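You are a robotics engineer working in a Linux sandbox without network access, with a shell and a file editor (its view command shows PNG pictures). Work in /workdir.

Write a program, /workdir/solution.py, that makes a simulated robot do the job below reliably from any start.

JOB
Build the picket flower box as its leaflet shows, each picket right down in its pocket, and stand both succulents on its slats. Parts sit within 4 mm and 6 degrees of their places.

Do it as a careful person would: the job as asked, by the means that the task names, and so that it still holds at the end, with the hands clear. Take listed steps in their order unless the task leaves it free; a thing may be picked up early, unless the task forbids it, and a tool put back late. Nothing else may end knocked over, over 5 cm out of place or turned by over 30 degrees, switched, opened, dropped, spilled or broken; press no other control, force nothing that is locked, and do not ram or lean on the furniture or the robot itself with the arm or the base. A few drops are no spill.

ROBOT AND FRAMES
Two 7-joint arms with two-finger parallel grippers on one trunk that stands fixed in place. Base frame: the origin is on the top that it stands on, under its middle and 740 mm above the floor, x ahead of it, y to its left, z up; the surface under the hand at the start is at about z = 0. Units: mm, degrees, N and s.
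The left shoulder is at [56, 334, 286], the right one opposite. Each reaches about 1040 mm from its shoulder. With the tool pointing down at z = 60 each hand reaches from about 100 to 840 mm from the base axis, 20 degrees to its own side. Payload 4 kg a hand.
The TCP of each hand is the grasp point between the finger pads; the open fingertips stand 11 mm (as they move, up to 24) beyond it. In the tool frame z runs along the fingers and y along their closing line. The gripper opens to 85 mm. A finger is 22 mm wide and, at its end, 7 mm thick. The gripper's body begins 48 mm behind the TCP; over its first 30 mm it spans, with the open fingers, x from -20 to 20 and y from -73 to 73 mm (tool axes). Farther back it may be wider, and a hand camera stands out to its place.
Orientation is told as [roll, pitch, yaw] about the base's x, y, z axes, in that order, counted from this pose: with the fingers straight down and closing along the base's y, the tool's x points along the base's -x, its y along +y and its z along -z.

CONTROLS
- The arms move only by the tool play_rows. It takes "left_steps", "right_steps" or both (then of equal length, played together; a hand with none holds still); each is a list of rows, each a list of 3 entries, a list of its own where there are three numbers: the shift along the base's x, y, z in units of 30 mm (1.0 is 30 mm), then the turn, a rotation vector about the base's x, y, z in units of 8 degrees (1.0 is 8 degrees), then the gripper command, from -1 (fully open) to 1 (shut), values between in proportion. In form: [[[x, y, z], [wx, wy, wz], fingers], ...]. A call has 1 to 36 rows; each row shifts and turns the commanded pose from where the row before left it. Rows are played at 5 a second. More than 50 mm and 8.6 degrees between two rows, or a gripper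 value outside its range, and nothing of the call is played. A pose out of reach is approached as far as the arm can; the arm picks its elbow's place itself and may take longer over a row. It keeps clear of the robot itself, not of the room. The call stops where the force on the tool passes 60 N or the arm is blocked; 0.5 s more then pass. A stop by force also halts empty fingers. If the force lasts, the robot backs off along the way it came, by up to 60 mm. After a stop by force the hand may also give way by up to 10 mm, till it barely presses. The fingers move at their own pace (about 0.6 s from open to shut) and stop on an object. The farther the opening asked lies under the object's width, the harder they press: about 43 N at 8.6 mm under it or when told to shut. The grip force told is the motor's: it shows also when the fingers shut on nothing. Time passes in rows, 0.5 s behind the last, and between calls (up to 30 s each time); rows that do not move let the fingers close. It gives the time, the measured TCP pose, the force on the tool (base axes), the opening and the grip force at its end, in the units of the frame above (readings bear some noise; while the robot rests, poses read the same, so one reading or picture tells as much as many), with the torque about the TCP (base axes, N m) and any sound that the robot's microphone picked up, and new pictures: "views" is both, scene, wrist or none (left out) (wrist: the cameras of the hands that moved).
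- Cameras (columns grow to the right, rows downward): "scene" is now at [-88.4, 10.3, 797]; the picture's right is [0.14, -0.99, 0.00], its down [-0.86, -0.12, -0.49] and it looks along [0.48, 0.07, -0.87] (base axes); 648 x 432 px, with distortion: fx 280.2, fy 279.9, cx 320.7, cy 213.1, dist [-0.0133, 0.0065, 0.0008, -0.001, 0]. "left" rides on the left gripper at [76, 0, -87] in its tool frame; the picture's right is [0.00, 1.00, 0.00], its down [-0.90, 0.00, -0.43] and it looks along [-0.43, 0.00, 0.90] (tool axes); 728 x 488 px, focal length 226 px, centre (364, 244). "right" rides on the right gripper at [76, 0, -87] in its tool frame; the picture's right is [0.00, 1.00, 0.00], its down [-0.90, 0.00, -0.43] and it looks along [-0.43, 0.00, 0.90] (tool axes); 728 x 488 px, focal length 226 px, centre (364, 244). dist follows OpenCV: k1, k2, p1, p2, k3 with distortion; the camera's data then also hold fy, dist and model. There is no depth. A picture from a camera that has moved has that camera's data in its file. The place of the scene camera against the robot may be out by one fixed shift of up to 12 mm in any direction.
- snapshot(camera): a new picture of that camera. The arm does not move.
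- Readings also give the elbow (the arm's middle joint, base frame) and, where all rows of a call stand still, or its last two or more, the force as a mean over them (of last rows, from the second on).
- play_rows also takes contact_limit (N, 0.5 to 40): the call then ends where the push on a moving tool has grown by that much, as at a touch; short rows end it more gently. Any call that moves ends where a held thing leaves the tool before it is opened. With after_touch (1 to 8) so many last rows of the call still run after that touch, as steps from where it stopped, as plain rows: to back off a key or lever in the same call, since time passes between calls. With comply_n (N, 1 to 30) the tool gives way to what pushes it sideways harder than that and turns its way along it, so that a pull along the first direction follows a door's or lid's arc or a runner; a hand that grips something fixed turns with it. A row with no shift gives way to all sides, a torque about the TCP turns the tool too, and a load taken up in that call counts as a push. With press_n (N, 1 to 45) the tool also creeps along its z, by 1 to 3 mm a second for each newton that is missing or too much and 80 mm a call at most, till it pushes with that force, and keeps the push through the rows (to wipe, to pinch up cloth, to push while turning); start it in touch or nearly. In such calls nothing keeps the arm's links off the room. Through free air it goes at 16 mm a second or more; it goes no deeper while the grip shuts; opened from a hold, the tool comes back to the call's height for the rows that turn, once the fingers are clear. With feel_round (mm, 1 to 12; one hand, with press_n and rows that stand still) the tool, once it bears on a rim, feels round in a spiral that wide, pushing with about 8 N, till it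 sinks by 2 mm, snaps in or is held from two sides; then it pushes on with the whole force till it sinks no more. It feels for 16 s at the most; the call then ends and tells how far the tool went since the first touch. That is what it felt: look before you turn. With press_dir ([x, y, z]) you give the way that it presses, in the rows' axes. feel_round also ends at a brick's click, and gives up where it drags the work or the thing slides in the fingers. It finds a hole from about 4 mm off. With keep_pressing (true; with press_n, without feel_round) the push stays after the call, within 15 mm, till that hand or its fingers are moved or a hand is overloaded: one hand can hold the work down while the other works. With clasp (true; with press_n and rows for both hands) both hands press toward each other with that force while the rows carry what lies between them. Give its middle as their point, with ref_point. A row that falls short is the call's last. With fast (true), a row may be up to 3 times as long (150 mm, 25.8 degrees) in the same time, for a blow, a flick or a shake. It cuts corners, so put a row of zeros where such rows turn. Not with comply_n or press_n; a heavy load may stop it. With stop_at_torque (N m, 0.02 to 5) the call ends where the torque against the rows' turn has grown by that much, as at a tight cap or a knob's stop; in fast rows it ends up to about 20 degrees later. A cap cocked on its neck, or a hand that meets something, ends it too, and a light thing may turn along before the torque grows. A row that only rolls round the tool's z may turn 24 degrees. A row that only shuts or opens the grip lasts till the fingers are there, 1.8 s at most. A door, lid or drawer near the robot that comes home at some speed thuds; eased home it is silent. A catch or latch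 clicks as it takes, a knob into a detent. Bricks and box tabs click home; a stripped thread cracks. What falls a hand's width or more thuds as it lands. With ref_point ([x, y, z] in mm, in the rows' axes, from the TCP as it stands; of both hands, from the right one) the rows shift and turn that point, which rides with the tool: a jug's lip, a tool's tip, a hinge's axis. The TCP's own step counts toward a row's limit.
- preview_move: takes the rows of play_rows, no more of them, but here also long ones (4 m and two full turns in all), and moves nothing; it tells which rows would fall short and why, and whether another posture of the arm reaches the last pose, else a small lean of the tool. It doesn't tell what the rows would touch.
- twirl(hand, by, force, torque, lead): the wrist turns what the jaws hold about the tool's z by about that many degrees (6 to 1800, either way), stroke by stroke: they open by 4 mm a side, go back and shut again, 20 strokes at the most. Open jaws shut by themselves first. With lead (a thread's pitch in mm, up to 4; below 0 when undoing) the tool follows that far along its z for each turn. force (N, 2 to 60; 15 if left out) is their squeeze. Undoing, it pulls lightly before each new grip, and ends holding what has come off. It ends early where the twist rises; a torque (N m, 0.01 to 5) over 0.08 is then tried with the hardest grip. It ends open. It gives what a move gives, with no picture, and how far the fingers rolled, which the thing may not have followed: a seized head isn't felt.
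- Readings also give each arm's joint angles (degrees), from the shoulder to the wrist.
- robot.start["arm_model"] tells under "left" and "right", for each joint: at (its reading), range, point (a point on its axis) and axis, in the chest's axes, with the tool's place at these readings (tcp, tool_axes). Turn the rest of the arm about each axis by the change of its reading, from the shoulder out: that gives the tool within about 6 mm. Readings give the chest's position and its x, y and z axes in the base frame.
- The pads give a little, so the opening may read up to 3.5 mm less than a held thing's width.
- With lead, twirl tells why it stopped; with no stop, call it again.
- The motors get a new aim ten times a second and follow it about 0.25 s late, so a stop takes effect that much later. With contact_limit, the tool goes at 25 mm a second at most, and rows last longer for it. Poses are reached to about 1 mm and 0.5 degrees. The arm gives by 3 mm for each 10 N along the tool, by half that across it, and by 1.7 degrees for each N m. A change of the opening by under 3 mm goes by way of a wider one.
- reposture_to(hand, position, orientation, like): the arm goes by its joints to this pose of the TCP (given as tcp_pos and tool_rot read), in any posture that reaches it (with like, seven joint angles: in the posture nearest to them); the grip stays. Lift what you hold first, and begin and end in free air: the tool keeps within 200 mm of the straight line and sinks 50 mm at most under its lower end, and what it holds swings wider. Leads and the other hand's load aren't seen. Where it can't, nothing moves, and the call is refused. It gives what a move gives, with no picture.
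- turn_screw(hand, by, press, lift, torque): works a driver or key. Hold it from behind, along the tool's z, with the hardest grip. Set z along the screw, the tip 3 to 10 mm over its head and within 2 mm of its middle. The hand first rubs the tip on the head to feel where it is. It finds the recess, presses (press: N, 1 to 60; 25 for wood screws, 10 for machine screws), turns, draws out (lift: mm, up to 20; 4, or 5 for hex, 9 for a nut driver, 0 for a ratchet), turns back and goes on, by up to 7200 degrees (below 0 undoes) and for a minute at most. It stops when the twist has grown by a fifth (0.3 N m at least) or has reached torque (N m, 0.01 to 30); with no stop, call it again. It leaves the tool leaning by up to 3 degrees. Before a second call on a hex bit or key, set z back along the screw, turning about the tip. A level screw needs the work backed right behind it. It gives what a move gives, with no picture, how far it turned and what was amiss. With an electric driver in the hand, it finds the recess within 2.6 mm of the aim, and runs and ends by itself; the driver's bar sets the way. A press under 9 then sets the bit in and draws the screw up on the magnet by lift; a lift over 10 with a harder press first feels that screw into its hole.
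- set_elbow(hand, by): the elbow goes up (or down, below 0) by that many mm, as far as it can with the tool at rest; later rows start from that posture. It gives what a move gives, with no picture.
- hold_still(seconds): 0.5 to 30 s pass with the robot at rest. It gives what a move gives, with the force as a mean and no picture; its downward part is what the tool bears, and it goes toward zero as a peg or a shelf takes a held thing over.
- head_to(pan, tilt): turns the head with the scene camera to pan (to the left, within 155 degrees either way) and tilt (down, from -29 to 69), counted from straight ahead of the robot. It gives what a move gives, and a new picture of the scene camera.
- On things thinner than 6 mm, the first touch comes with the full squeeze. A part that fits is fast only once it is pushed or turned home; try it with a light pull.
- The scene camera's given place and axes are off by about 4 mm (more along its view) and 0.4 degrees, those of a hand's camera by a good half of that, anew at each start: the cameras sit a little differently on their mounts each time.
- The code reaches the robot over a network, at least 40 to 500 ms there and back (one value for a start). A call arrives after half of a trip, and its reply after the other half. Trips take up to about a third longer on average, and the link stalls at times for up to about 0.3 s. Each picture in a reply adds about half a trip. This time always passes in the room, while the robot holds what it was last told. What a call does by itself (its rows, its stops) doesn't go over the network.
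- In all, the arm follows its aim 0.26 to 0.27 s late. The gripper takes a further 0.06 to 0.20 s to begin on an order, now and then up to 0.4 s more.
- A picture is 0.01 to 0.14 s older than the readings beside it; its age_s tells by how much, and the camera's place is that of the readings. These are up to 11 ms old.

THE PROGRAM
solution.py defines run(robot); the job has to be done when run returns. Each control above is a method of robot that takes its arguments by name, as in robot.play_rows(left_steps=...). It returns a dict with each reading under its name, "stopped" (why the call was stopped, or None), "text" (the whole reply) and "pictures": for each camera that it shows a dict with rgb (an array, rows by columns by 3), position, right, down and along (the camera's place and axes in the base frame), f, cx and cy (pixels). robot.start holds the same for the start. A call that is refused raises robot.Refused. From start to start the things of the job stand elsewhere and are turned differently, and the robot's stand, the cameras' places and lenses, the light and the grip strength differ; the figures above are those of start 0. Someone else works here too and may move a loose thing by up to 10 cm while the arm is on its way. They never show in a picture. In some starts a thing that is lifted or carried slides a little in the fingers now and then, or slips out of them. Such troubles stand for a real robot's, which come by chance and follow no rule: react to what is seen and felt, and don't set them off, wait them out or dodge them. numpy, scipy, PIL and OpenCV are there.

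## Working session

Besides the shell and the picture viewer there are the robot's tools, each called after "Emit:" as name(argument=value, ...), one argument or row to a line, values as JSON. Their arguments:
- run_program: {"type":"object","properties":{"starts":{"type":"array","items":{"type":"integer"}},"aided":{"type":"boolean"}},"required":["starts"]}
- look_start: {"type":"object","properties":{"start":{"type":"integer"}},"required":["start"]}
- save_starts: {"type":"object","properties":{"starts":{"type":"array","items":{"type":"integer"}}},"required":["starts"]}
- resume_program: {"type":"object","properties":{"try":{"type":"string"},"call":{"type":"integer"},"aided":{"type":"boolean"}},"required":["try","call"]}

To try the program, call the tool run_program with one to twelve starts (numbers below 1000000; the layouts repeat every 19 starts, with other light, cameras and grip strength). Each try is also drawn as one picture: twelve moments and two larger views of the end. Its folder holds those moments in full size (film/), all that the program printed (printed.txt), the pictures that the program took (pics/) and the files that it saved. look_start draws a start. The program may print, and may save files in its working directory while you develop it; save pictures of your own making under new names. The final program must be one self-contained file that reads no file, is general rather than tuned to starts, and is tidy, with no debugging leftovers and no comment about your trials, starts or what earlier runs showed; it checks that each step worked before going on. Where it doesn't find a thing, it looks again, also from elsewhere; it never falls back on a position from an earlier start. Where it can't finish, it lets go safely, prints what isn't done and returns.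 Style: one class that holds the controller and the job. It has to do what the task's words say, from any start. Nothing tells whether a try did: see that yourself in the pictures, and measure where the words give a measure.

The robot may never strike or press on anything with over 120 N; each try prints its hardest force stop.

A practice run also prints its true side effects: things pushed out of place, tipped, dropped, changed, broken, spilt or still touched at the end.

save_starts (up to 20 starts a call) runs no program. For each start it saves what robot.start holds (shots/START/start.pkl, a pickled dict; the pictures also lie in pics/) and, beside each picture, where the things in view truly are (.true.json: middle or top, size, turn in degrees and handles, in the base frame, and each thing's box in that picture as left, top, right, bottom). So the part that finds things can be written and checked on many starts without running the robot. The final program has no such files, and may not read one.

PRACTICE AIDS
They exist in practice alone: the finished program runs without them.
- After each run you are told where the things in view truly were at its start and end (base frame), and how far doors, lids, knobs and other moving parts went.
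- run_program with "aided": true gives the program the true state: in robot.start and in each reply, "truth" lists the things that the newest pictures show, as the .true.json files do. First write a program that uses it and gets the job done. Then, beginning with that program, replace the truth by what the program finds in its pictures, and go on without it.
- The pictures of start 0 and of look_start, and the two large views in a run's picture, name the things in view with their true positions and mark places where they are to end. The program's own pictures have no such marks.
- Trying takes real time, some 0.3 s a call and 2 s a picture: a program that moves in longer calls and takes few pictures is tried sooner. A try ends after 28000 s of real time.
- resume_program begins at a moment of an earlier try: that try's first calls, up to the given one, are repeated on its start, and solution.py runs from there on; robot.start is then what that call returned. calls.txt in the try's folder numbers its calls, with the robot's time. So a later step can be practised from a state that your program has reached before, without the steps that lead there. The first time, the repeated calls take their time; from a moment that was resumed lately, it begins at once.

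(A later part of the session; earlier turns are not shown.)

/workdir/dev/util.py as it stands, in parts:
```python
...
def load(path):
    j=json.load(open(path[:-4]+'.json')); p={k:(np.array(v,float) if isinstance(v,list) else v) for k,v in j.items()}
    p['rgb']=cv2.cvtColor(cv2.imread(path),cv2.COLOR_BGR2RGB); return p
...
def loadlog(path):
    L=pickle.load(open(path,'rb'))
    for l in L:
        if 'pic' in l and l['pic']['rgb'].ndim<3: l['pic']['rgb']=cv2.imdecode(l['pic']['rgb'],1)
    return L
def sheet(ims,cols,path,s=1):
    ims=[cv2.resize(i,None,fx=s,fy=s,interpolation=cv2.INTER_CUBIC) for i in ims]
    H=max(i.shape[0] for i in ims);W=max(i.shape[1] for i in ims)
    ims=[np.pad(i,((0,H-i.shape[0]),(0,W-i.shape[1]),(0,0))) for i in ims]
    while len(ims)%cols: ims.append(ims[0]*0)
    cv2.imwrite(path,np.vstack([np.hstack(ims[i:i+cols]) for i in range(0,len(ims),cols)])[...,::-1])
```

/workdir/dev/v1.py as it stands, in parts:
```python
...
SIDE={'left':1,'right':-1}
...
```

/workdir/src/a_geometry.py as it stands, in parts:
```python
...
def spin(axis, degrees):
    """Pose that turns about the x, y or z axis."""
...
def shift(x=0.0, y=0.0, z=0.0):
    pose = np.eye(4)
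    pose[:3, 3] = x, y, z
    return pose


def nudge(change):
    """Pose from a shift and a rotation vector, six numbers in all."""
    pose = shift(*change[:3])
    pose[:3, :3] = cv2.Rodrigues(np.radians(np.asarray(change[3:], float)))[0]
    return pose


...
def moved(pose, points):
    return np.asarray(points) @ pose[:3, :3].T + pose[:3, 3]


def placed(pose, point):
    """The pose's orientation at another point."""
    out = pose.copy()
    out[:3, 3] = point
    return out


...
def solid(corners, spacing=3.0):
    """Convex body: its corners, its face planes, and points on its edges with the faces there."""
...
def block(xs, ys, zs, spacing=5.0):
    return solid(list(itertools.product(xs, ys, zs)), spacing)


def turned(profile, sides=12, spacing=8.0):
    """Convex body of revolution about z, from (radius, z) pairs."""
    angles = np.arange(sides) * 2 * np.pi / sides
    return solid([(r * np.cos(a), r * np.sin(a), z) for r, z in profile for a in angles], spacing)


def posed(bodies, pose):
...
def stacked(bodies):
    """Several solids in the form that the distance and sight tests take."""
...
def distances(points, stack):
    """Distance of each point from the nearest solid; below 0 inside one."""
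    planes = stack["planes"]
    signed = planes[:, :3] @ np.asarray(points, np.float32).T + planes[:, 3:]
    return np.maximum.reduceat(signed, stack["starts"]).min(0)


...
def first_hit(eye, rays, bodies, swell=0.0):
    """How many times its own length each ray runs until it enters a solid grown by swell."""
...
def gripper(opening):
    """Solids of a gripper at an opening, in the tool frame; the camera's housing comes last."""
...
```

```bash
cd /workdir; cat > src/b_models.py <<'E'

# ---------------------------------------------------------------- the kit

BOARD_TOP, RACK_TOP, POCKET_FLOOR, POCKET_RIM, NOTCH_SEAT, NOTCH_RIM = 12.0, 38.0, 22.0, 64.0, 66.0, 74.0
PICKET_LENGTH = {"green": 170.0, "pine": 142.0, "white": 116.0}
PICKET_WIDTH, PICKET_THICKNESS, PICKET_POINT = 50.0, 12.0, 20.0
SLAT_LENGTH, SLAT_WIDTH, SLAT_THICKNESS = 175.0, 28.0, 14.0
POT_RADIUS, POT_HEIGHT = 28.5, 58.0
BOTH = (-1, 1)


def model(bodies, colour, foliage=(), keep=None):
    """What the cameras can match of a thing: points on its edges and on its faces."""
    rows, skin = [], []
    for body in bodies:
        points, faces = body["points"], body["faces"]
        others = [b for b in (*bodies, *foliage) if b is not body]
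        free = distances(points, stacked(others)) > -0.2 if others else np.ones(len(points), bool)
        if keep:
            free &= keep(points, body["tangents"])
        rows.append(np.c_[points, body["tangents"], body["planes"][faces].reshape(-1, 8)][free])
        for face, plane in enumerate(body["planes"]):
            rim = points[(faces == face).any(1)]
            inner = rim + 0.5 * (rim.mean(0) - rim)
            if others:
                inner = inner[distances(inner, stacked(others)) > 1.0]
            skin.append(np.c_[inner, np.tile(plane, (len(inner), 1))])
    rows = np.vstack(rows)
    solids = [*bodies, *foliage]
    return {"bodies": solids, "stack": stacked(solids), "colour": colour, "skin": np.vstack(skin),
            "edges": rows, "sharp": (rows[:, 6:9] * rows[:, 10:13]).sum(1) < 0.8}


def picket(kind):
    """The origin is the middle of the foot; x runs along the width and z up to the point."""
    length, half = PICKET_LENGTH[kind], PICKET_WIDTH / 2
    shape = [(-half, 0), (half, 0), (-half, length - PICKET_POINT), (half, length - PICKET_POINT), (0, length)]
    return model([solid([(x, y * PICKET_THICKNESS / 2, z) for x, z in shape for y in BOTH], 2.5)], kind)


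def slat():
    """The origin is the middle of the underside; x runs along the length."""
    return model([block((-SLAT_LENGTH / 2, SLAT_LENGTH / 2), (-SLAT_WIDTH / 2, SLAT_WIDTH / 2),
                        (0, SLAT_THICKNESS), 2.5)], "pine")


def pot():
    """The origin is the middle of the base; z runs up to the plant."""
    return model([turned([(20.0, 0), (26.5, 46)], 32, 4.0), turned([(POT_RADIUS, 46), (POT_RADIUS, POT_HEIGHT)], 32, 4.0)],
                 "clay", [turned([(24, POT_HEIGHT - 1), (24, 64), (10, 72)], 8)])


def frame():
    """The origin lies on the table under the frame's middle; y runs along its long sides."""
    def span(sign, a, b):
        return sign * a, sign * b

    def part(xs, ys, top, bottom=POCKET_FLOOR):
        return block(xs, ys, (bottom, top), 3.0)

    bodies = [part((-75.6, 75.6), (-105, 105), POCKET_FLOOR, BOARD_TOP)]
    for a in BOTH:
        bodies += [part(span(a, 75.6, 84.5), (-114, 114), POCKET_RIM, BOARD_TOP),
                   part((-75.6, 75.6), span(a, 105, 114), POCKET_RIM, BOARD_TOP),
                   part(span(a, 52, 62), (-91.5, 91.5), NOTCH_RIM),
                   part((-52, 52), span(a, 79.5, 88.5), NOTCH_SEAT),
                   part((-52, 52), span(a, 88.5, 91.5), NOTCH_RIM),
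                   part((-7.9, 7.9), span(a, 79.5, 88.5), NOTCH_RIM, NOTCH_SEAT),
                   part((-3.5, 3.5), span(a, 91.5, 105), POCKET_RIM)]
        for b in BOTH:
            bodies += [part(span(a, 62, 75.6), span(b, 25.8, 32.8), POCKET_RIM),
                       part(span(a, 62, 75.6), span(b, 84.4, 105), POCKET_RIM),
                       part(span(a, 55.1, 62), span(b, 91.5, 105), POCKET_RIM),
                       part(span(a, 38, 52), span(b, 79.5, 88.5), NOTCH_RIM, NOTCH_SEAT)]
    whole = stacked(bodies)

    def open_top_edge(points, tangents):
        across = np.cross(tangents, UP)
        step = [distances(points + side * across - UP, whole) > 0.5 for side in BOTH]
        return (points[:, 2] >= POCKET_RIM) & (np.abs(tangents[:, 2]) < 0.1) & (step[0] | step[1]) \
            & (distances(points + UP, whole) > -0.1)

    return model(bodies, "pine", keep=open_top_edge)


RACK_Y, RACK_SLOTS = 205.0, (-71.0, -13.0, 45.0, 103.0, 161.0)


def rack():
    """The origin lies on the table, level with the frame's middle; x runs along the rack."""
    ends = [-98.0, *(x + side * 6.8 for x in RACK_SLOTS for side in BOTH), 188.0]
    bodies = [block((ends[0], ends[-1]), (a * 25.8, a * 36), (BOARD_TOP, RACK_TOP), 3.0) for a in BOTH]
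    bodies += [block(xs, (-25.8, 25.8), (BOARD_TOP, RACK_TOP), 3.0) for xs in zip(ends[::2], ends[1::2])]
    whole = stacked(bodies)

    def open_top_edge(points, tangents):
        across = np.cross(tangents, UP)
        step = [distances(points + side * across - UP, whole) > 0.5 for side in BOTH]
        return (points[:, 2] >= RACK_TOP) & (step[0] | step[1])

    return model(bodies, "pine", keep=open_top_edge)


MODELS = {**{kind: picket(kind) for kind in PICKET_LENGTH}, "slat": slat(), "pot": pot(),
          "frame": frame(), "rack": rack(),
          "board": model([block((-115, 205), (-380, 380), (0, BOARD_TOP), 10.0)], "dark",
                         keep=lambda points, _: points[:, 2] >= BOARD_TOP)}
E
cat > src/c_vision.py <<'E'

# ---------------------------------------------------------------- pictures

def make_view(picture, screens=()):
    """A picture with its camera; screens are solids of the robot that stand in its way."""
    pose = shift(*picture["position"])
    pose[:3, :3] = Rotation.from_matrix(
        np.array([picture["right"], picture["down"], picture["along"]], float).T).as_matrix()
    return {"given": pose, "pose": pose, "screens": list(screens),
            "focal": np.array([picture["f"], picture.get("fy", picture["f"])], float),
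            "centre": np.array([picture["cx"], picture["cy"]], float),
            "radial": np.array(picture.get("dist", (0, 0))[:2], float),
            "image": np.sqrt(np.asarray(picture["rgb"], np.float32) / 255)}


def project(view, points):
    """Pixels of points, and their depths; the depth is infinite where they miss the picture."""
    local = moved(inv(view["pose"]), points)
    depth = local[..., 2]
    flat = local[..., :2] / np.maximum(depth, 1.0)[..., None]
    squared = np.minimum((flat ** 2).sum(-1, keepdims=True), 4.0)
    pixels = flat * (1 + squared * (view["radial"][0] + squared * view["radial"][1])) * view["focal"] \
        + view["centre"]
    height, width = view["image"].shape[:2]
    inside = (depth > 20) & ((pixels > 4) & (pixels < (width - 5, height - 5))).all(-1)
    return pixels, np.where(inside, depth, np.inf)


def showing(thing, eyes):
    """Which edge points form a visible crease or the outline, for eyes in the thing's frame."""
    eyes = np.concatenate([eyes, np.ones_like(eyes[..., :1])], axis=-1)
    a, b = eyes @ thing["edges"][:, 6:10].T, eyes @ thing["edges"][:, 10:14].T
    steep = 0.06 * np.linalg.norm(eyes, axis=-1, keepdims=True)
    return ((a > 0) != (b > 0)) | ((a > steep) & (b > steep) & thing["sharp"])


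def visible_edges(view, thing, pose, others):
    """Indices of the thing's edge points that the camera can see."""
    eye = moved(inv(pose), view["pose"][:3, 3])
    index = np.flatnonzero(showing(thing, eye))
    index = index[first_hit(eye, thing["edges"][index, :3] - eye, thing["bodies"], -0.4) > 1]
    points, eye = moved(pose, thing["edges"][index, :3]), view["pose"][:3, 3]
    return index[np.isfinite(project(view, points)[1]) & (first_hit(eye, points - eye, others, -0.3) > 1)
                 & (first_hit(eye, points - eye, view["screens"], 1.0) > 1)]


def match_edges(view, points, tangents, reach):
    """Pixel offsets, along the normals, from model edges to the picture's nearest clear edges."""
    pixels = project(view, points)[0]
    ahead = project(view, points + tangents)[0] - pixels
    ahead /= np.linalg.norm(ahead, axis=1, keepdims=True) + 1e-9
    normals = ahead[:, ::-1] * (-1, 1)
    steps = np.arange(-reach - 1.5, reach + 1.51, 0.25)
    profile = 0
    for sideways in (-1.2, 0.0, 1.2):
        grid = (pixels[:, None] + steps[:, None] * normals[:, None] + sideways * ahead[:, None]).astype(np.float32)
        profile = profile + cv2.remap(view["image"], grid, None, cv2.INTER_CUBIC, borderMode=cv2.BORDER_REPLICATE)
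    slope = np.linalg.norm(gaussian_filter1d(profile, 2.4, axis=1, order=1), axis=2) * 4 / 3
    peak = (slope >= np.roll(slope, 1, 1)) & (slope > np.roll(slope, -1, 1)) & (np.abs(steps) <= reach)
    merit = np.where(peak & (slope > EDGE_CONTRAST), slope * np.exp(-0.5 * (steps / (0.6 * reach)) ** 2), 0)
    best, rows = merit.argmax(1).clip(1, len(steps) - 2), np.arange(len(points))
    a, b, c = (slope[rows, best + k] for k in (-1, 0, 1))
    offsets = steps[best] + 0.125 * (a - c) / np.minimum(a - 2 * b + c, -1e-9)
    return np.where(merit.max(1) > 0, offsets, np.nan), normals


EDGE_CONTRAST = 0.012


def fit(thing, pose, views, others, spread, axes=np.eye(4), reaches=(5, 3, 2, 1.5, 1.5), camera_spread=None):
    """Moves the thing's model onto the pictures' edges.

    spread holds the likely errors of the pose: three shifts and three turns, in the given axes.
    With camera_spread the mount of the camera that took all the views is corrected as well.
    Returns the pose, the share of visible edge points that match, and the share that is visible.
    """
    scale = np.r_[spread, np.zeros(6) if camera_spread is None else camera_spread]
    total, support, seen = np.zeros(12), 0.0, 0.0
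    for reach in reaches:
        slopes, errors, count = [], [], 0
        for view in views:
            edges = thing["edges"][visible_edges(view, thing, pose, others)]
            count += len(edges)
            if len(edges) < 3:
                continue
            points = moved(pose, edges[:, :3])
            offsets, normals = match_edges(view, points, edges[:, 3:6] @ pose[:3, :3].T, reach)
            good = np.isfinite(offsets)
            points, normals = points[good], normals[good] * view["focal"]
            local = moved(inv(view["pose"]), points)
            pull = np.c_[normals, -(normals * local[:, :2]).sum(1) / local[:, 2]] / local[:, 2:]
            world = pull @ view["pose"][:3, :3].T
            slopes.append(np.c_[world @ axes[:3, :3], np.radians(np.cross(points - pose[:3, 3], world)) @ axes[:3, :3],
                                -pull, np.radians(np.cross(pull, local))] * scale)
            errors.append(offsets[good])
        if not errors:
            return pose, 0.0, 0.0
        slopes, errors, step = np.vstack(slopes), np.concatenate(errors), np.zeros(12)
        for _ in range(5):
            weights = 1 / (1 + ((errors - slopes @ step) / (0.3 * reach)) ** 2)
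            weighted = slopes.T * weights * 0.5
            step = np.linalg.solve(weighted @ slopes + np.eye(12), weighted @ errors - total)
        total += step
        change = step * scale
        pose = placed(nudge(np.r_[0, 0, 0, axes[:3, :3] @ change[3:6]]) @ pose, pose[:3, 3] + axes[:3, :3] @ change[:3])
        for view in views:
            view["pose"] = view["pose"] @ nudge(change[6:])
        support = (np.abs(errors - slopes @ step) < 1.0).sum() / count
        seen = count / sum(showing(thing, moved(inv(pose), v["pose"][:3, 3])).sum() for v in views)
    return pose, float(support), float(seen)
E
cat > dev/lib.py <<'E'
import sys,os,time,json,pickle
sys.path[:0]=['/workdir/dev']
from util import load,loadlog,sheet
for f in ('a_geometry','b_models','c_vision'): exec(compile(open(f'/workdir/src/{f}.py').read(),f,'exec'))
np.set_printoptions(suppress=True,precision=2,linewidth=200)
def toolof(st,h): 
    T=np.eye(4);T[:3,:3]=Rotation.from_euler('xyz',st[h+'_tool_rot'],degrees=True).as_matrix();T=T@DOWN;T[:3,3]=st[h+'_tcp_pos'];return T
def viewof(l,corr=None):
    h=l['cam']
    v=make_view(l['pic'],[] if h=='scene' else posed(gripper(round(l['st'][h+'_finger_gap']))[:-3],toolof(l['st'],h)))
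    if corr and h in corr: v['pose']=v['given']@corr[h]
    return v
def draw(v,items,s=2,others=()):
    im=cv2.resize((v['image']**1.3*255).astype(np.uint8),None,fx=s,fy=s,interpolation=cv2.INTER_CUBIC)
    for kind,pose in items:
        t=MODELS[kind]
        for u in project(v,moved(pose,t['edges'][visible_edges(v,t,pose,others),:3]))[0]:
            cv2.circle(im,(int(((u[0]+.5)*s-.5)*16),int(((u[1]+.5)*s-.5)*16)),10,(0,255,255),-1,cv2.LINE_AA,4)
    return im
def framexy(L):
    return np.mean([t['centre'] for t in L[0]['truth'] if 'green' in t['name']],0)[:2]-[161,0]
def calib(L,F):
    corr={};fr={}
    for h in SIDE:
        vs=[viewof(l) for l in L if l['tag']=='calib' and l['cam']==h]
        p,su,se=fit(MODELS['frame'],shift(*F),vs,[],(5,5,0,0,0,2),camera_spread=(2,2,3,.3,.3,.3),reaches=(6,5,4,3,2,1.5,1.5))
        corr[h]=inv(vs[0]['given'])@vs[0]['pose'];fr[h]=(p,su,se)
    return corr,fr
def six(p): return np.r_[p[:3,3],Rotation.from_matrix(p[:3,:3]).as_rotvec(degrees=True)]
E
cat > /tmp/t.py <<'E'
import sys; sys.path[:0]=['dev']
from lib import *
print({k:len(m['edges']) for k,m in MODELS.items()})
for s in (0,1,3,5):
    L=loadlog(f'runs/005_start{s}/log.pkl');F=framexy(L);t=time.time()
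    corr,fr=calib(L,F)
    for h in SIDE: print(s,h,six(corr[h]),(six(fr[h][0])-np.r_[F,0,0,0,0])[[0,1,5]],np.round(fr[h][1:],2),round(time.time()-t,1))
    for h in SIDE:
        print('   ',[ (six(fit(MODELS['frame'],fr[h][0],[viewof(l,corr)],[],(1,1,0,0,0,.5),reaches=(2,1.5,1.5))[0])[:2]-F).round(1).tolist() for l in L if l['tag'] in('calib','rack','grasped','hover') and l['cam']==h][:11])
l=[l for l in L if l['tag']=='calib']
ims=[draw(viewof(x,corr),[('frame',fr['left'][0]),('rack',shift(F[0],F[1]+205)),('rack',shift(F[0],F[1]-205))]) for x in l[:2]]
sheet([i[:800] for i in ims],1,'/tmp/a.png')
E
python /tmp/t.py
```

```text
{'green': 357, 'pine': 313, 'white': 269, 'slat': 348, 'pot': 608, 'frame': 1028, 'rack': 448, 'board': 216}
0 left [ 1.29  1.36 -7.06 -0.15  0.15  0.04] [-0.21 -0.68  0.14] [0.94 0.9 ] 0.3
0 right [-0.59  0.54  1.19 -0.07 -0.06 -0.01] [0.94 0.66 0.15] [0.86 0.91] 0.3
    [[-0.2, -0.7], [-0.2, -0.7], [-0.6, -0.8], [-0.3, -1.4], [-0.8, -0.6], [0.1, -0.5], [-0.0, -1.2], [-0.7, -0.4], [-0.2, -0.4], [-0.2, -0.6], [-0.6, -0.1]]
    [[0.9, 0.7], [0.9, 0.7], [-0.1, -0.3], [0.3, -0.1], [0.8, 0.8], [0.5, 0.9], [0.5, 0.0], [0.3, 0.3], [0.1, -0.1], [0.8, 0.8], [0.5, 1.0]]
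1 left [-1.81 -0.66  0.59  0.04 -0.1   0.01] [0.02 0.94 0.23] [0.91 0.91] 0.2
1 right [-1.05  1.07 -0.1  -0.01  0.01  0.04] [-0.52 -0.62  0.1 ] [0.95 0.9 ] 0.2
    [[0.0, 0.9], [0.0, 0.9], [-0.3, 0.7], [-0.0, 0.3], [-0.5, 1.1], [0.2, 0.8], [0.4, 0.3], [0.1, 1.2], [0.7, 1.3], [0.0, 0.7], [0.2, 1.6]]
    [[-0.5, -0.6], [-0.5, -0.6], [-0.8, -0.9], [-0.7, -0.9], [-0.7, -0.1], [-0.6, -0.7], [-0.7, -0.7], [-0.9, -0.4], [-0.1, -0.5], [-0.5, -0.4], [-0.8, -0.2]]
3 left [-0.13 -0.28 -0.89  0.07  0.04  0.02] [-0.99  0.69  0.04] [0.95 0.9 ] 0.2
3 right [ 0.73  0.49  1.41 -0.02  0.08  0.02] [ 0.16 -0.66 -0.04] [0.92 0.9 ] 0.2
    [[-1.0, 0.7], [-1.0, 0.7], [-1.2, 0.1], [-1.0, 0.7], [-1.3, 0.5], [-0.8, 0.1], [-1.0, 0.3], [-0.6, 0.2], [-1.0, 0.9], [-1.0, 0.2], [-0.8, 1.1]]
    [[0.2, -0.7], [0.2, -0.7], [-0.3, -0.2], [-0.4, 0.2], [0.3, -1.0], [0.8, -0.4], [0.3, -0.2], [0.6, -0.5], [0.6, -0.5], [0.5, -0.4], [0.6, -0.7]]
5 left [-0.57 -0.35 -1.53  0.07 -0.1  -0.03] [ 0.97  0.54 -0.21] [0.95 0.91] 0.2
5 right [-1.45  1.16 -2.05  0.16 -0.22 -0.07] [-0.71  0.14 -0.07] [0.88 0.9 ] 0.2
    [[1.0, 0.5], [1.0, 0.5], [-0.3, 1.0], [-0.5, 0.5], [0.5, 1.0], [-0.1, 0.7], [0.1, 1.0], [0.4, 1.0], [0.0, 0.5], [1.0, 0.2], [0.6, 0.4]]
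    [[-0.7, 0.1], [-0.7, 0.1], [-0.2, -0.6], [-0.4, 0.0], [-0.5, -0.5], [-0.3, -0.5], [-0.1, -0.0], [-0.6, -0.2], [-0.4, -0.4], [-0.4, 0.1], [-0.5, -0.3]]
```

View /tmp/a.png

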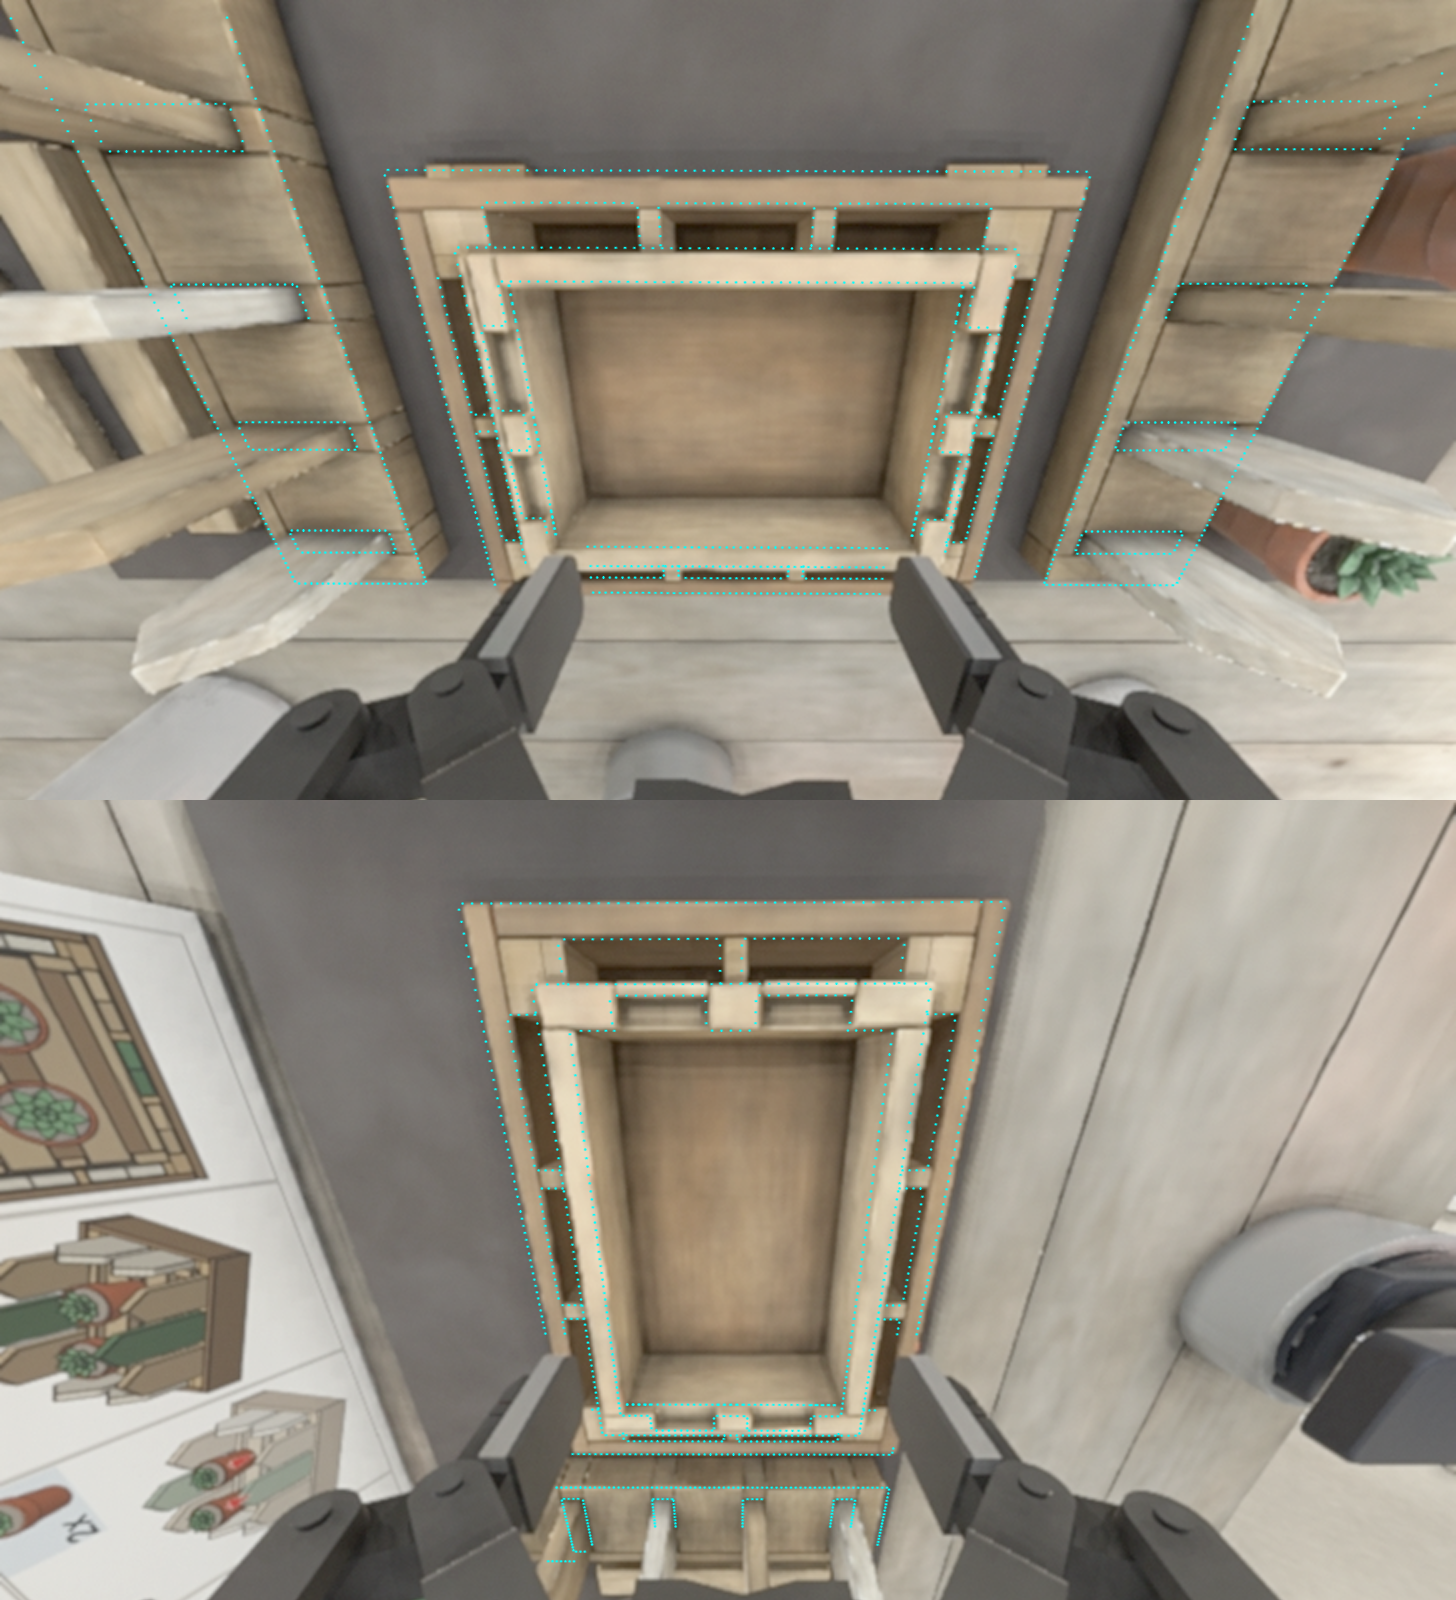

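```bash
cd /workdir; cat >> dev/lib.py <<'E'
KIND={'tall green picket':'green','bare pine picket':'pine','short white picket':'white','pot slat':'slat','potted succulent':'pot'}
def truepose(t):
    k=KIND[t['name']];return shift(*t['centre'])@spin('z',t['yaw'])@shift(0,0,-t['size'][2]/2)
def trueparts(truth): return [(KIND[t['name']],truepose(t)) for t in truth if t['name'] in KIND]
def bodies_of(items): return [b for k,p in items for b in posed(MODELS[k]['bodies'],p)]
E
cat > /tmp/t.py <<'E'
import sys; sys.path[:0]=['dev']
from lib import *
for s in (0,1,3,5):
    L=loadlog(f'runs/005_start{s}/log.pkl');F=framexy(L);t=time.time()
    corr,fr=calib(L,F)
    for h in SIDE:
        ls=[l for l in L if l['tag'] in('calib','hover','placed','slat_hover','slat_placed') and l['cam']==h]
        vs=[viewof(l,corr) for l in ls]
        for v,l in zip(vs,ls): v['screens']+=bodies_of(trueparts(l['truth']))
        p,su,se=fit(MODELS['frame'],fr[h][0],vs,[],(5,5,0,0,0,2),camera_spread=(2,2,3,.3,.3,.3),reaches=(2,1.5,1.5,1.5))
        print(s,h,six(corr[h]),six(inv(vs[0]['given'])@vs[0]['pose']),(six(p)-np.r_[F,0,0,0,0])[[0,1,5]],round(su,2))
        print('   ',' '.join('%s%d:%.1f,%.1f,%.1f'%(l['tag'][0],l['st'][h+'_tool_rot'][2],*(six(fit(MODELS['frame'],p,[v],[],(1,1,1,0,0,.5),reaches=(2,1.5,1.5))[0])[:3]-np.r_[F,0])) for l,v in zip(ls,vs)))
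E
python /tmp/t.py
```

```text
0 left [ 1.29  1.36 -7.06 -0.15  0.15  0.04] [ 0.65  1.21 -6.93 -0.22  0.3   0.04] [-0.34 -0.78  0.22] 0.93
    c180:-0.4,-0.7,-0.1 c-89:-0.3,-0.8,-0.1 s-90:-0.3,-0.8,0.0 s-89:-0.2,-0.6,0.3 s-90:-0.4,-0.7,-0.2 s-89:-0.3,-0.9,0.4 h-89:-0.7,-0.9,-0.4 p-89:-0.8,-0.6,-0.5 h-89:-0.6,-0.7,-0.1 p-89:-0.4,-0.6,0.0 h-90:-0.3,-0.3,0.0 p-90:-0.2,0.2,0.4 h-179:-0.1,-1.2,0.1 p-180:-0.9,-0.9,-0.1
0 right [-0.59  0.54  1.19 -0.07 -0.06 -0.01] [-0.44  0.4   1.19 -0.13 -0.12  0.15] [ 0.83  0.74 -0.02] 0.87
    c180:0.8,0.6,0.0 c90:0.9,0.8,0.0 h90:0.8,0.8,-0.0 p90:0.6,0.5,0.2 h90:0.4,0.3,-0.1 p90:0.7,1.2,-0.5 h90:0.7,0.7,0.2 p89:0.8,0.6,0.2 h179:0.8,0.8,-0.1 p179:0.8,1.0,-0.1 h-180:0.7,0.8,-0.5 p180:0.6,1.3,-0.3
1 left [-1.81 -0.66  0.59  0.04 -0.1   0.01] [-2.52 -0.8   0.9  -0.05 -0.01  0.32] [-0.28  1.02 -0.01] 0.89
    c-179:-0.3,1.1,-0.3 c-90:-0.2,0.6,-0.1 s-89:-0.2,0.6,-0.2 s-89:-0.3,1.5,0.1 s-89:-0.1,1.1,0.1 s-90:-0.4,1.4,0.4 h-90:-0.5,1.0,-0.5 p-90:-0.4,1.4,-0.0 h-89:-0.4,1.4,-0.1 p-89:-0.5,1.1,-0.2 h-90:-0.2,1.1,0.2 p-89:-0.4,1.4,0.2 h-179:-0.1,1.2,0.3 p-179:-0.2,0.9,-0.0 h179:-0.0,1.0,0.3 p179:-0.8,1.2,0.3
1 right [-1.05  1.07 -0.1  -0.01  0.01  0.04] [-1.06  1.08 -0.07 -0.   -0.    0.14] [-0.53 -0.58 -0.  ] 0.93
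    c179:-0.5,-0.6,-0.0 c90:-0.5,-0.6,-0.0 h90:-0.6,-0.3,-0.2 p90:-0.3,-0.7,-0.6 h90:-0.8,-0.3,0.0 p89:-0.4,-0.5,0.4 h90:-0.6,-0.3,-0.2 p89:-0.2,-1.1,-0.2 h179:-0.7,-0.2,-0.1 p179:-0.5,-0.3,-0.5
3 left [-0.13 -0.28 -0.89  0.07  0.04  0.02] [-0.13 -0.56 -0.87  0.01  0.02  0.2 ] [-0.99  0.62 -0.12] 0.94
    c179:-0.9,0.6,0.1 c-90:-1.0,0.7,-0.2 s-90:-1.1,0.5,-0.0 s-90:-0.9,0.7,-0.2 s-89:-1.0,0.6,0.0 s-89:-0.8,0.6,-0.1 h-89:-1.2,0.6,-0.1 p-89:-1.3,0.8,-0.2 h-90:-0.9,0.4,-0.1 p-90:-1.0,0.5,-0.4 h-90:-1.0,0.9,0.2 p-90:-0.9,0.5,-0.1 h179:-1.1,0.4,-0.2 p180:-1.1,0.7,-0.0 h179:-1.0,0.8,0.4 p179:-1.1,0.6,-0.2
3 right [ 0.73  0.49  1.41 -0.02  0.08  0.02] [ 0.21  0.3   1.35 -0.07  0.25 -0.15] [ 0.24 -0.7   0.19] 0.93
    c180:0.2,-0.7,-0.1 c89:0.1,-0.7,0.1 h90:-0.2,-0.7,0.5 p90:0.6,-0.6,-0.0 h90:0.3,-0.8,0.3 p90:0.4,-1.1,0.1 h89:0.2,-0.5,-0.1 p90:0.3,-0.9,0.0 h-179:0.2,-0.6,-0.2 p-179:0.4,-0.6,-0.8 h-179:0.2,-1.0,-0.1 p180:-0.1,-0.8,-0.2
5 left [-0.57 -0.35 -1.53  0.07 -0.1  -0.03] [-1.3  -0.42 -1.38  0.05  0.12 -0.25] [0.94 0.56 0.08] 0.92
    c-179:0.9,0.6,-0.2 c-90:0.9,0.5,-0.1 s-90:0.9,0.5,-0.1 s-89:1.0,0.5,-0.1 s-90:1.0,0.6,0.2 s-90:1.0,0.6,0.1 h-89:0.8,0.5,0.0 p-89:0.7,0.7,-0.1 h-89:0.9,0.7,-0.0 p-89:0.8,0.8,0.1 h-90:1.0,0.7,0.3 p-90:0.8,1.7,0.5 h180:1.1,0.5,0.0 p-180:0.8,0.5,0.0 h-179:1.1,0.7,0.1 p-179:0.8,0.6,0.2
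5 right [-1.45  1.16 -2.05  0.16 -0.22 -0.07] [-1.67  0.78 -1.96  0.04 -0.12 -0.2 ] [-0.77 -0.08  0.07] 0.89
    c-180:-0.8,0.1,-0.4 c89:-0.8,0.3,0.1 h89:-0.9,-0.1,0.5 p89:-0.8,-0.4,0.3 h89:-1.0,-0.2,-0.1 p89:-0.7,-0.5,0.4 h89:-0.9,-0.2,0.1 p89:-0.7,-0.4,0.0 h179:-0.9,-0.3,-0.3 p179:-0.9,-0.1,-0.2 h-179:-1.4,0.1,-0.9 p-179:-0.3,-0.1,0.2
```

```bash
cd /workdir; cat > /tmp/t.py <<'E'
import sys; sys.path[:0]=['dev']
from lib import *
L=loadlog('runs/005_start3/log.pkl');F=framexy(L);corr,fr=calib(L,F)
def crop(v,items,c,r=90,s=4):
    u=project(v,np.array([c]))[0][0]; im=draw(v,items,s)
    a,b=int(np.clip(u[0]-r,0,728-2*r)*s),int(np.clip(u[1]-r,0,488-2*r)*s)
    return im[b:b+2*r*s,a:a+2*r*s]
ims=[]
for tag,k,kind in (('rack',1,'pine'),('grasped',1,'pine'),('grasped',2,'white'),('pot_near',0,'pot'),('grasped',1,'pot'),('grasped',7,'pot')):
    l=[l for l in L if l['tag']==tag][k];v=viewof(l,corr);P=trueparts(l['truth'])
    c=[i for i,(kk,p) in enumerate(P) if kk==kind]; eye=v['pose'][:3,3]
    if not c: continue
    i=min(c,key=lambda i:np.linalg.norm(P[i][1][:2,3]-eye[:2]+([0,0] if kind!='pot' else [100,0])))
    p,su,se=fit(MODELS[kind],P[i][1],[v],bodies_of(P[:i]+P[i+1:]),(1,1,0,.5,.5,1),reaches=(2,1.5))
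    print(kind,six(inv(P[i][1])@p),su,se)
    ims.append(crop(v,[(kind,p),('rack',fr[l['cam']][0]@shift(0,-205))],moved(p,[0,0,40 if kind=='pot' else 95]),65))
sheet(ims,3,'/tmp/a.png')
E
python /tmp/t.py
```

```text
pine [ 0.02  0.05  0.   -0.05  0.09  1.11] 0.7615062761506276 1.0
pine [-0.18 -0.07  0.   -0.07  0.18  1.13] 0.7531380753138075 1.0
white [ 0.06  0.15  0.   -0.12  0.02  0.62] 0.5257142857142857 0.8495145631067961
pot [ 0.12  0.03  0.    0.   -0.01  0.01] 0.8666666666666667 0.5555555555555556
pot [ 0.33  0.16  0.   -0.06  0.06 -0.02] 0.6136363636363636 0.5789473684210527
pot [0. 0. 0. 0. 0. 0.] 0.0 0.0
```

View /tmp/a.png

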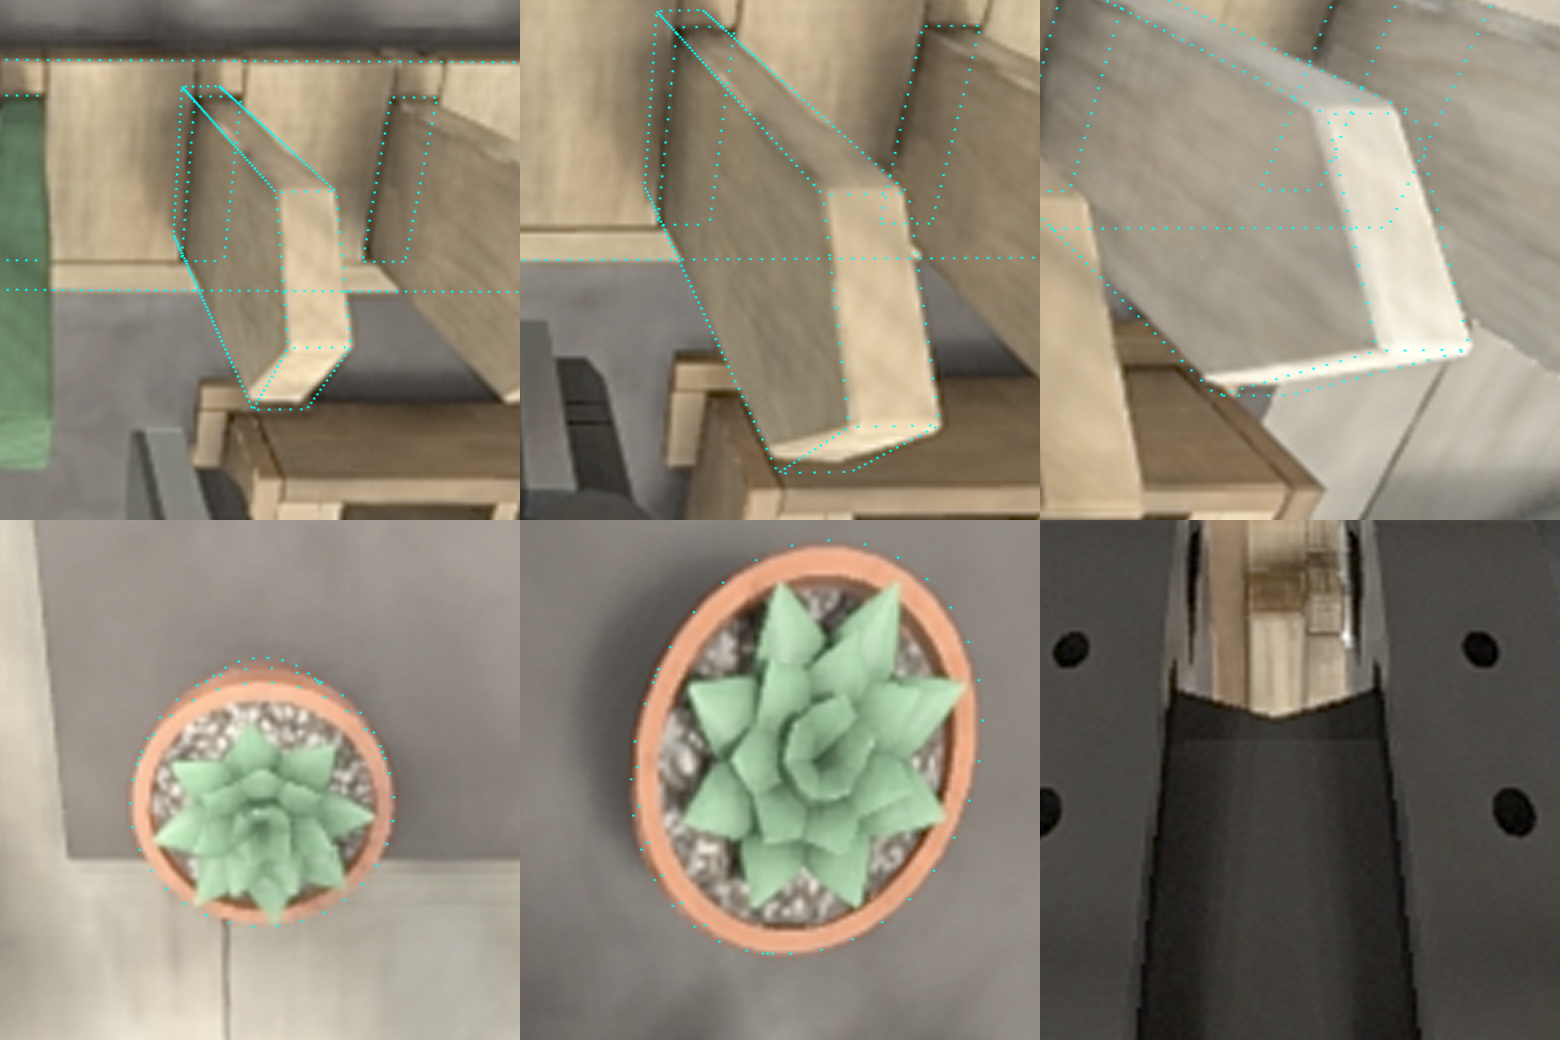

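```bash
cd /workdir; cat > /tmp/t.py <<'E'
import sys; sys.path[:0]=['dev']
from lib import *
import lib
S={'pot':[],'pick':[],'rack':[]}
for s in (0,1,3,5):
    L=loadlog(f'runs/005_start{s}/log.pkl');F=framexy(L);corr,fr=calib(L,F)
    for n,l in enumerate(L):
        if l['tag'] not in('rack','grasped','pot_near','calib','placed'): continue
        v=viewof(l,corr);P=trueparts(l['truth']);off=fr[l['cam']][0]@shift(*-F)
        P=[(k,off@p) for k,p in P];eye=v['pose'][:3,3]
        fix=bodies_of([('frame',fr[l['cam']][0])]+[('rack',fr[l['cam']][0]@shift(0,y)) for y in(-205,205)])
        for i,(k,p) in enumerate(P):
            d=np.linalg.norm(p[:3,3]-eye)
            if k=='pot' and d<260 and p[2,3]<20: S['pot'].append((v,k,p,bodies_of(P[:i]+P[i+1:])+fix))
            if k in('pine','green','white') and d<250 and l['tag']=='rack' and abs(p[1,3]-F[1])>150: S['pick'].append((v,k,p,bodies_of(P[:i]+P[i+1:])+fix))
        if l['tag']=='rack': S['rack'].append((v,'rack',fr[l['cam']][0]@shift(0,205*SIDE[l['cam']]),bodies_of(P)))
print({k:len(v) for k,v in S.items()})
def cost(mk,samples,spread):
    c=[]
    for v,k,p,o in samples:
        m=mk(k);o=[b for b in o if np.linalg.norm((b['low']+b['high'])/2-p[:3,3])<200]
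        p,_,_=fit(m,p,[v],o,spread,reaches=(2,))
        e=m['edges'][visible_edges(v,m,p,o)]
        if len(e)<20: continue
        off,_=match_edges(v,moved(p,e[:,:3]),e[:,3:6]@p[:3,:3].T,2)
        c.append(np.minimum(np.nan_to_num(np.abs(off),nan=1.2),1.2).mean())
    return round(np.mean(c),4)
for pt in (20,21,22,23,24):
    lib.PICKET_POINT=pt;M={k:picket(k) for k in PICKET_LENGTH};print(pt,cost(M.get,S['pick'][::5],(1,1,0,.5,.5,1)),end=' | ')
print()
D=dict(r0=19,r1=26,z1=46,R=28,H=58)
def mkpot(D):
    m=model([turned([(D['r0'],0),(D['r1'],D['z1'])],32,4.),turned([(D['R'],D['z1']),(D['R'],D['H'])],32,4.)],'clay',[turned([(22,D['H']-1),(22,64),(10,72)],8)]);return lambda k:m
smp=S['pot'][::max(1,len(S['pot'])//16)]
for it in range(2):
  for k in ('R','H','z1','r0','r1'):
    st={'R':.4,'H':1.2}.get(k,1.2)/(it+1);r=[(cost(mkpot({**D,k:D[k]+d*st}),smp,(.7,.7,0,0,0,0)),D[k]+d*st) for d in(-2,-1,0,1,2)];D[k]=min(r)[1];print(k,r)
print(D)
# rack edges
m=MODELS['rack'];acc={}
for v,k,p,o in S['rack']:
    p,_,_=fit(m,p,[v],o,(1,1,1,0,0,.3),reaches=(2,1.5))
    e=m['edges'][visible_edges(v,m,p,o)];W=moved(p,e[:,:3]);off,n=match_edges(v,W,e[:,3:6]@p[:3,:3].T,2.5)
    for x,w,o_,nn in zip(e,W,off,n):
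        ax=1 if abs(x[3])>.5 else 0;g=(project(v,w+np.eye(3)[ax])[0]-project(v,w)[0])@nn
        acc.setdefault((ax,round(x[ax],1)),[]).append(o_/g)
    acc.setdefault((2,0),[]).append(p[2,3])
print({k:round(float(np.nanmedian(v)),2) for k,v in sorted(acc.items())})
E
python /tmp/t.py 2>&1 | sed 's/np.float64//g'
```

```text
numpy/_core/fromnumeric.py:3860: RuntimeWarning: Mean of empty slice.
  return _methods._mean(a, axis=axis, dtype=dtype,
numpy/_core/_methods.py:144: RuntimeWarning: invalid value encountered in scalar divide
  ret = ret.dtype.type(ret / rcount)
{'pot': 46, 'pick': 0, 'rack': 40}
20 nan | 21 nan | 22 nan | 23 nan | 24 nan | 
R [((0.8254), 27.2), ((0.7482), 27.6), ((0.5257), 28.0), ((0.6159), 28.4), ((0.7279), 28.8)]
H [((0.6583), 55.6), ((0.5751), 56.8), ((0.5257), 58.0), ((0.6214), 59.2), ((0.7031), 60.4)]
z1 [((0.4969), 43.6), ((0.5173), 44.8), ((0.5257), 46.0), ((0.5529), 47.2), ((0.5865), 48.4)]
r0 [((0.5864), 16.6), ((0.6143), 17.8), ((0.4969), 19.0), ((0.5555), 20.2), ((0.6), 21.4)]
r1 [((0.5322), 23.6), ((0.5266), 24.8), ((0.4969), 26.0), ((0.4819), 27.2), ((0.5428), 28.4)]
R [((0.6933), 27.6), ((0.5693), 27.8), ((0.4819), 28.0), ((0.5029), 28.2), ((0.5718), 28.4)]
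H [((0.5088), 56.8), ((0.4803), 57.4), ((0.4819), 58.0), ((0.5068), 58.6), ((0.5576), 59.2)]
z1 [((0.4805), 42.4), ((0.4738), 43.0), ((0.4803), 43.6), ((0.4819), 44.2), ((0.4896), 44.800000000000004)]
r0 [((0.5928), 17.8), ((0.536), 18.4), ((0.4738), 19.0), ((0.5057), 19.6), ((0.5767), 20.2)]
r1 [((0.4929), 26.0), ((0.4838), 26.599999999999998), ((0.4738), 27.2), ((0.4672), 27.8), ((0.5413), 28.4)]
{'r0': 19.0, 'r1': 27.8, 'z1': 43.0, 'R': 28.0, 'H': 57.4}
{(0, (-98.0)): 1.76, (0, (-77.8)): -1.07, (0, (-64.2)): -0.08, (0, (-19.8)): -0.33, (0, (-6.2)): 0.26, (0, (38.2)): -0.06, (0, (51.8)): 0.04, (0, (96.2)): -0.13, (0, (109.8)): 0.14, (0, (154.2)): 0.01, (0, (167.8)): -0.07, (0, (188.0)): -0.85, (1, (-36.0)): -0.06, (1, (-25.8)): -0.1, (1, (25.8)): 0.28, (1, (36.0)): 0.05, (2, 0): -0.04}
```

```bash
cd /workdir; sed -i 's/d<250 and l/d<330 and l/; /^D=dict/,$d' /tmp/t.py; python /tmp/t.py 2>&1 | sed 's/np.float64//g'; cat > /tmp/t2.py <<'E'
import sys; sys.path[:0]=['dev']
from lib import *
ims=[]
for s in (7,12,14,16,18):
  for c in ('right','left','scene'):
    p=load(f'shots/{s}/pics/000_{c}.png');v=make_view(p)
    for t in json.load(open(f'shots/{s}/pics/000_{c}.true.json'))['things']:
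        if 'succ' in t['name'] and t['tilt']>10:
            u,d=project(v,np.array([t['centre']]));
            if np.isfinite(d[0]) and c!='left':
                print(s,c,t['centre'],t['yaw'],d); ims.append(cv2.resize(cv2.getRectSubPix(p['rgb'],(50,50),tuple(map(float,u[0]))),None,fx=6,fy=6,interpolation=cv2.INTER_CUBIC))
L=loadlog('runs/005_start5/log.pkl');l=L[20]
ims.append(cv2.resize(l['pic']['rgb'][70:210,560:700],(300,300),interpolation=cv2.INTER_CUBIC))
sheet(ims,5,'/tmp/a.png')
E
python /tmp/t2.py
```

```text
{'pot': 46, 'pick': 93, 'rack': 40}
20 0.5441 | 21 0.528 | 22 0.5008 | 23 0.4774 | 24 0.4641 | 
7 right [431.0, -468.0, 26.0] -162.0 [329.36]
7 scene [431.0, -468.0, 26.0] -162.0 [938.56]
12 scene [141.0, -395.0, 26.0] 87.0 [849.22]
14 scene [162.0, -227.0, 27.0] -136.0 [807.69]
16 right [377.0, -367.0, 26.0] -4.0 [310.42]
16 scene [150.0, -277.0, 26.0] 93.0 [797.68]
16 scene [377.0, -367.0, 26.0] -4.0 [914.06]
18 scene [146.0, -369.0, 26.0] -136.0 [775.36]
```

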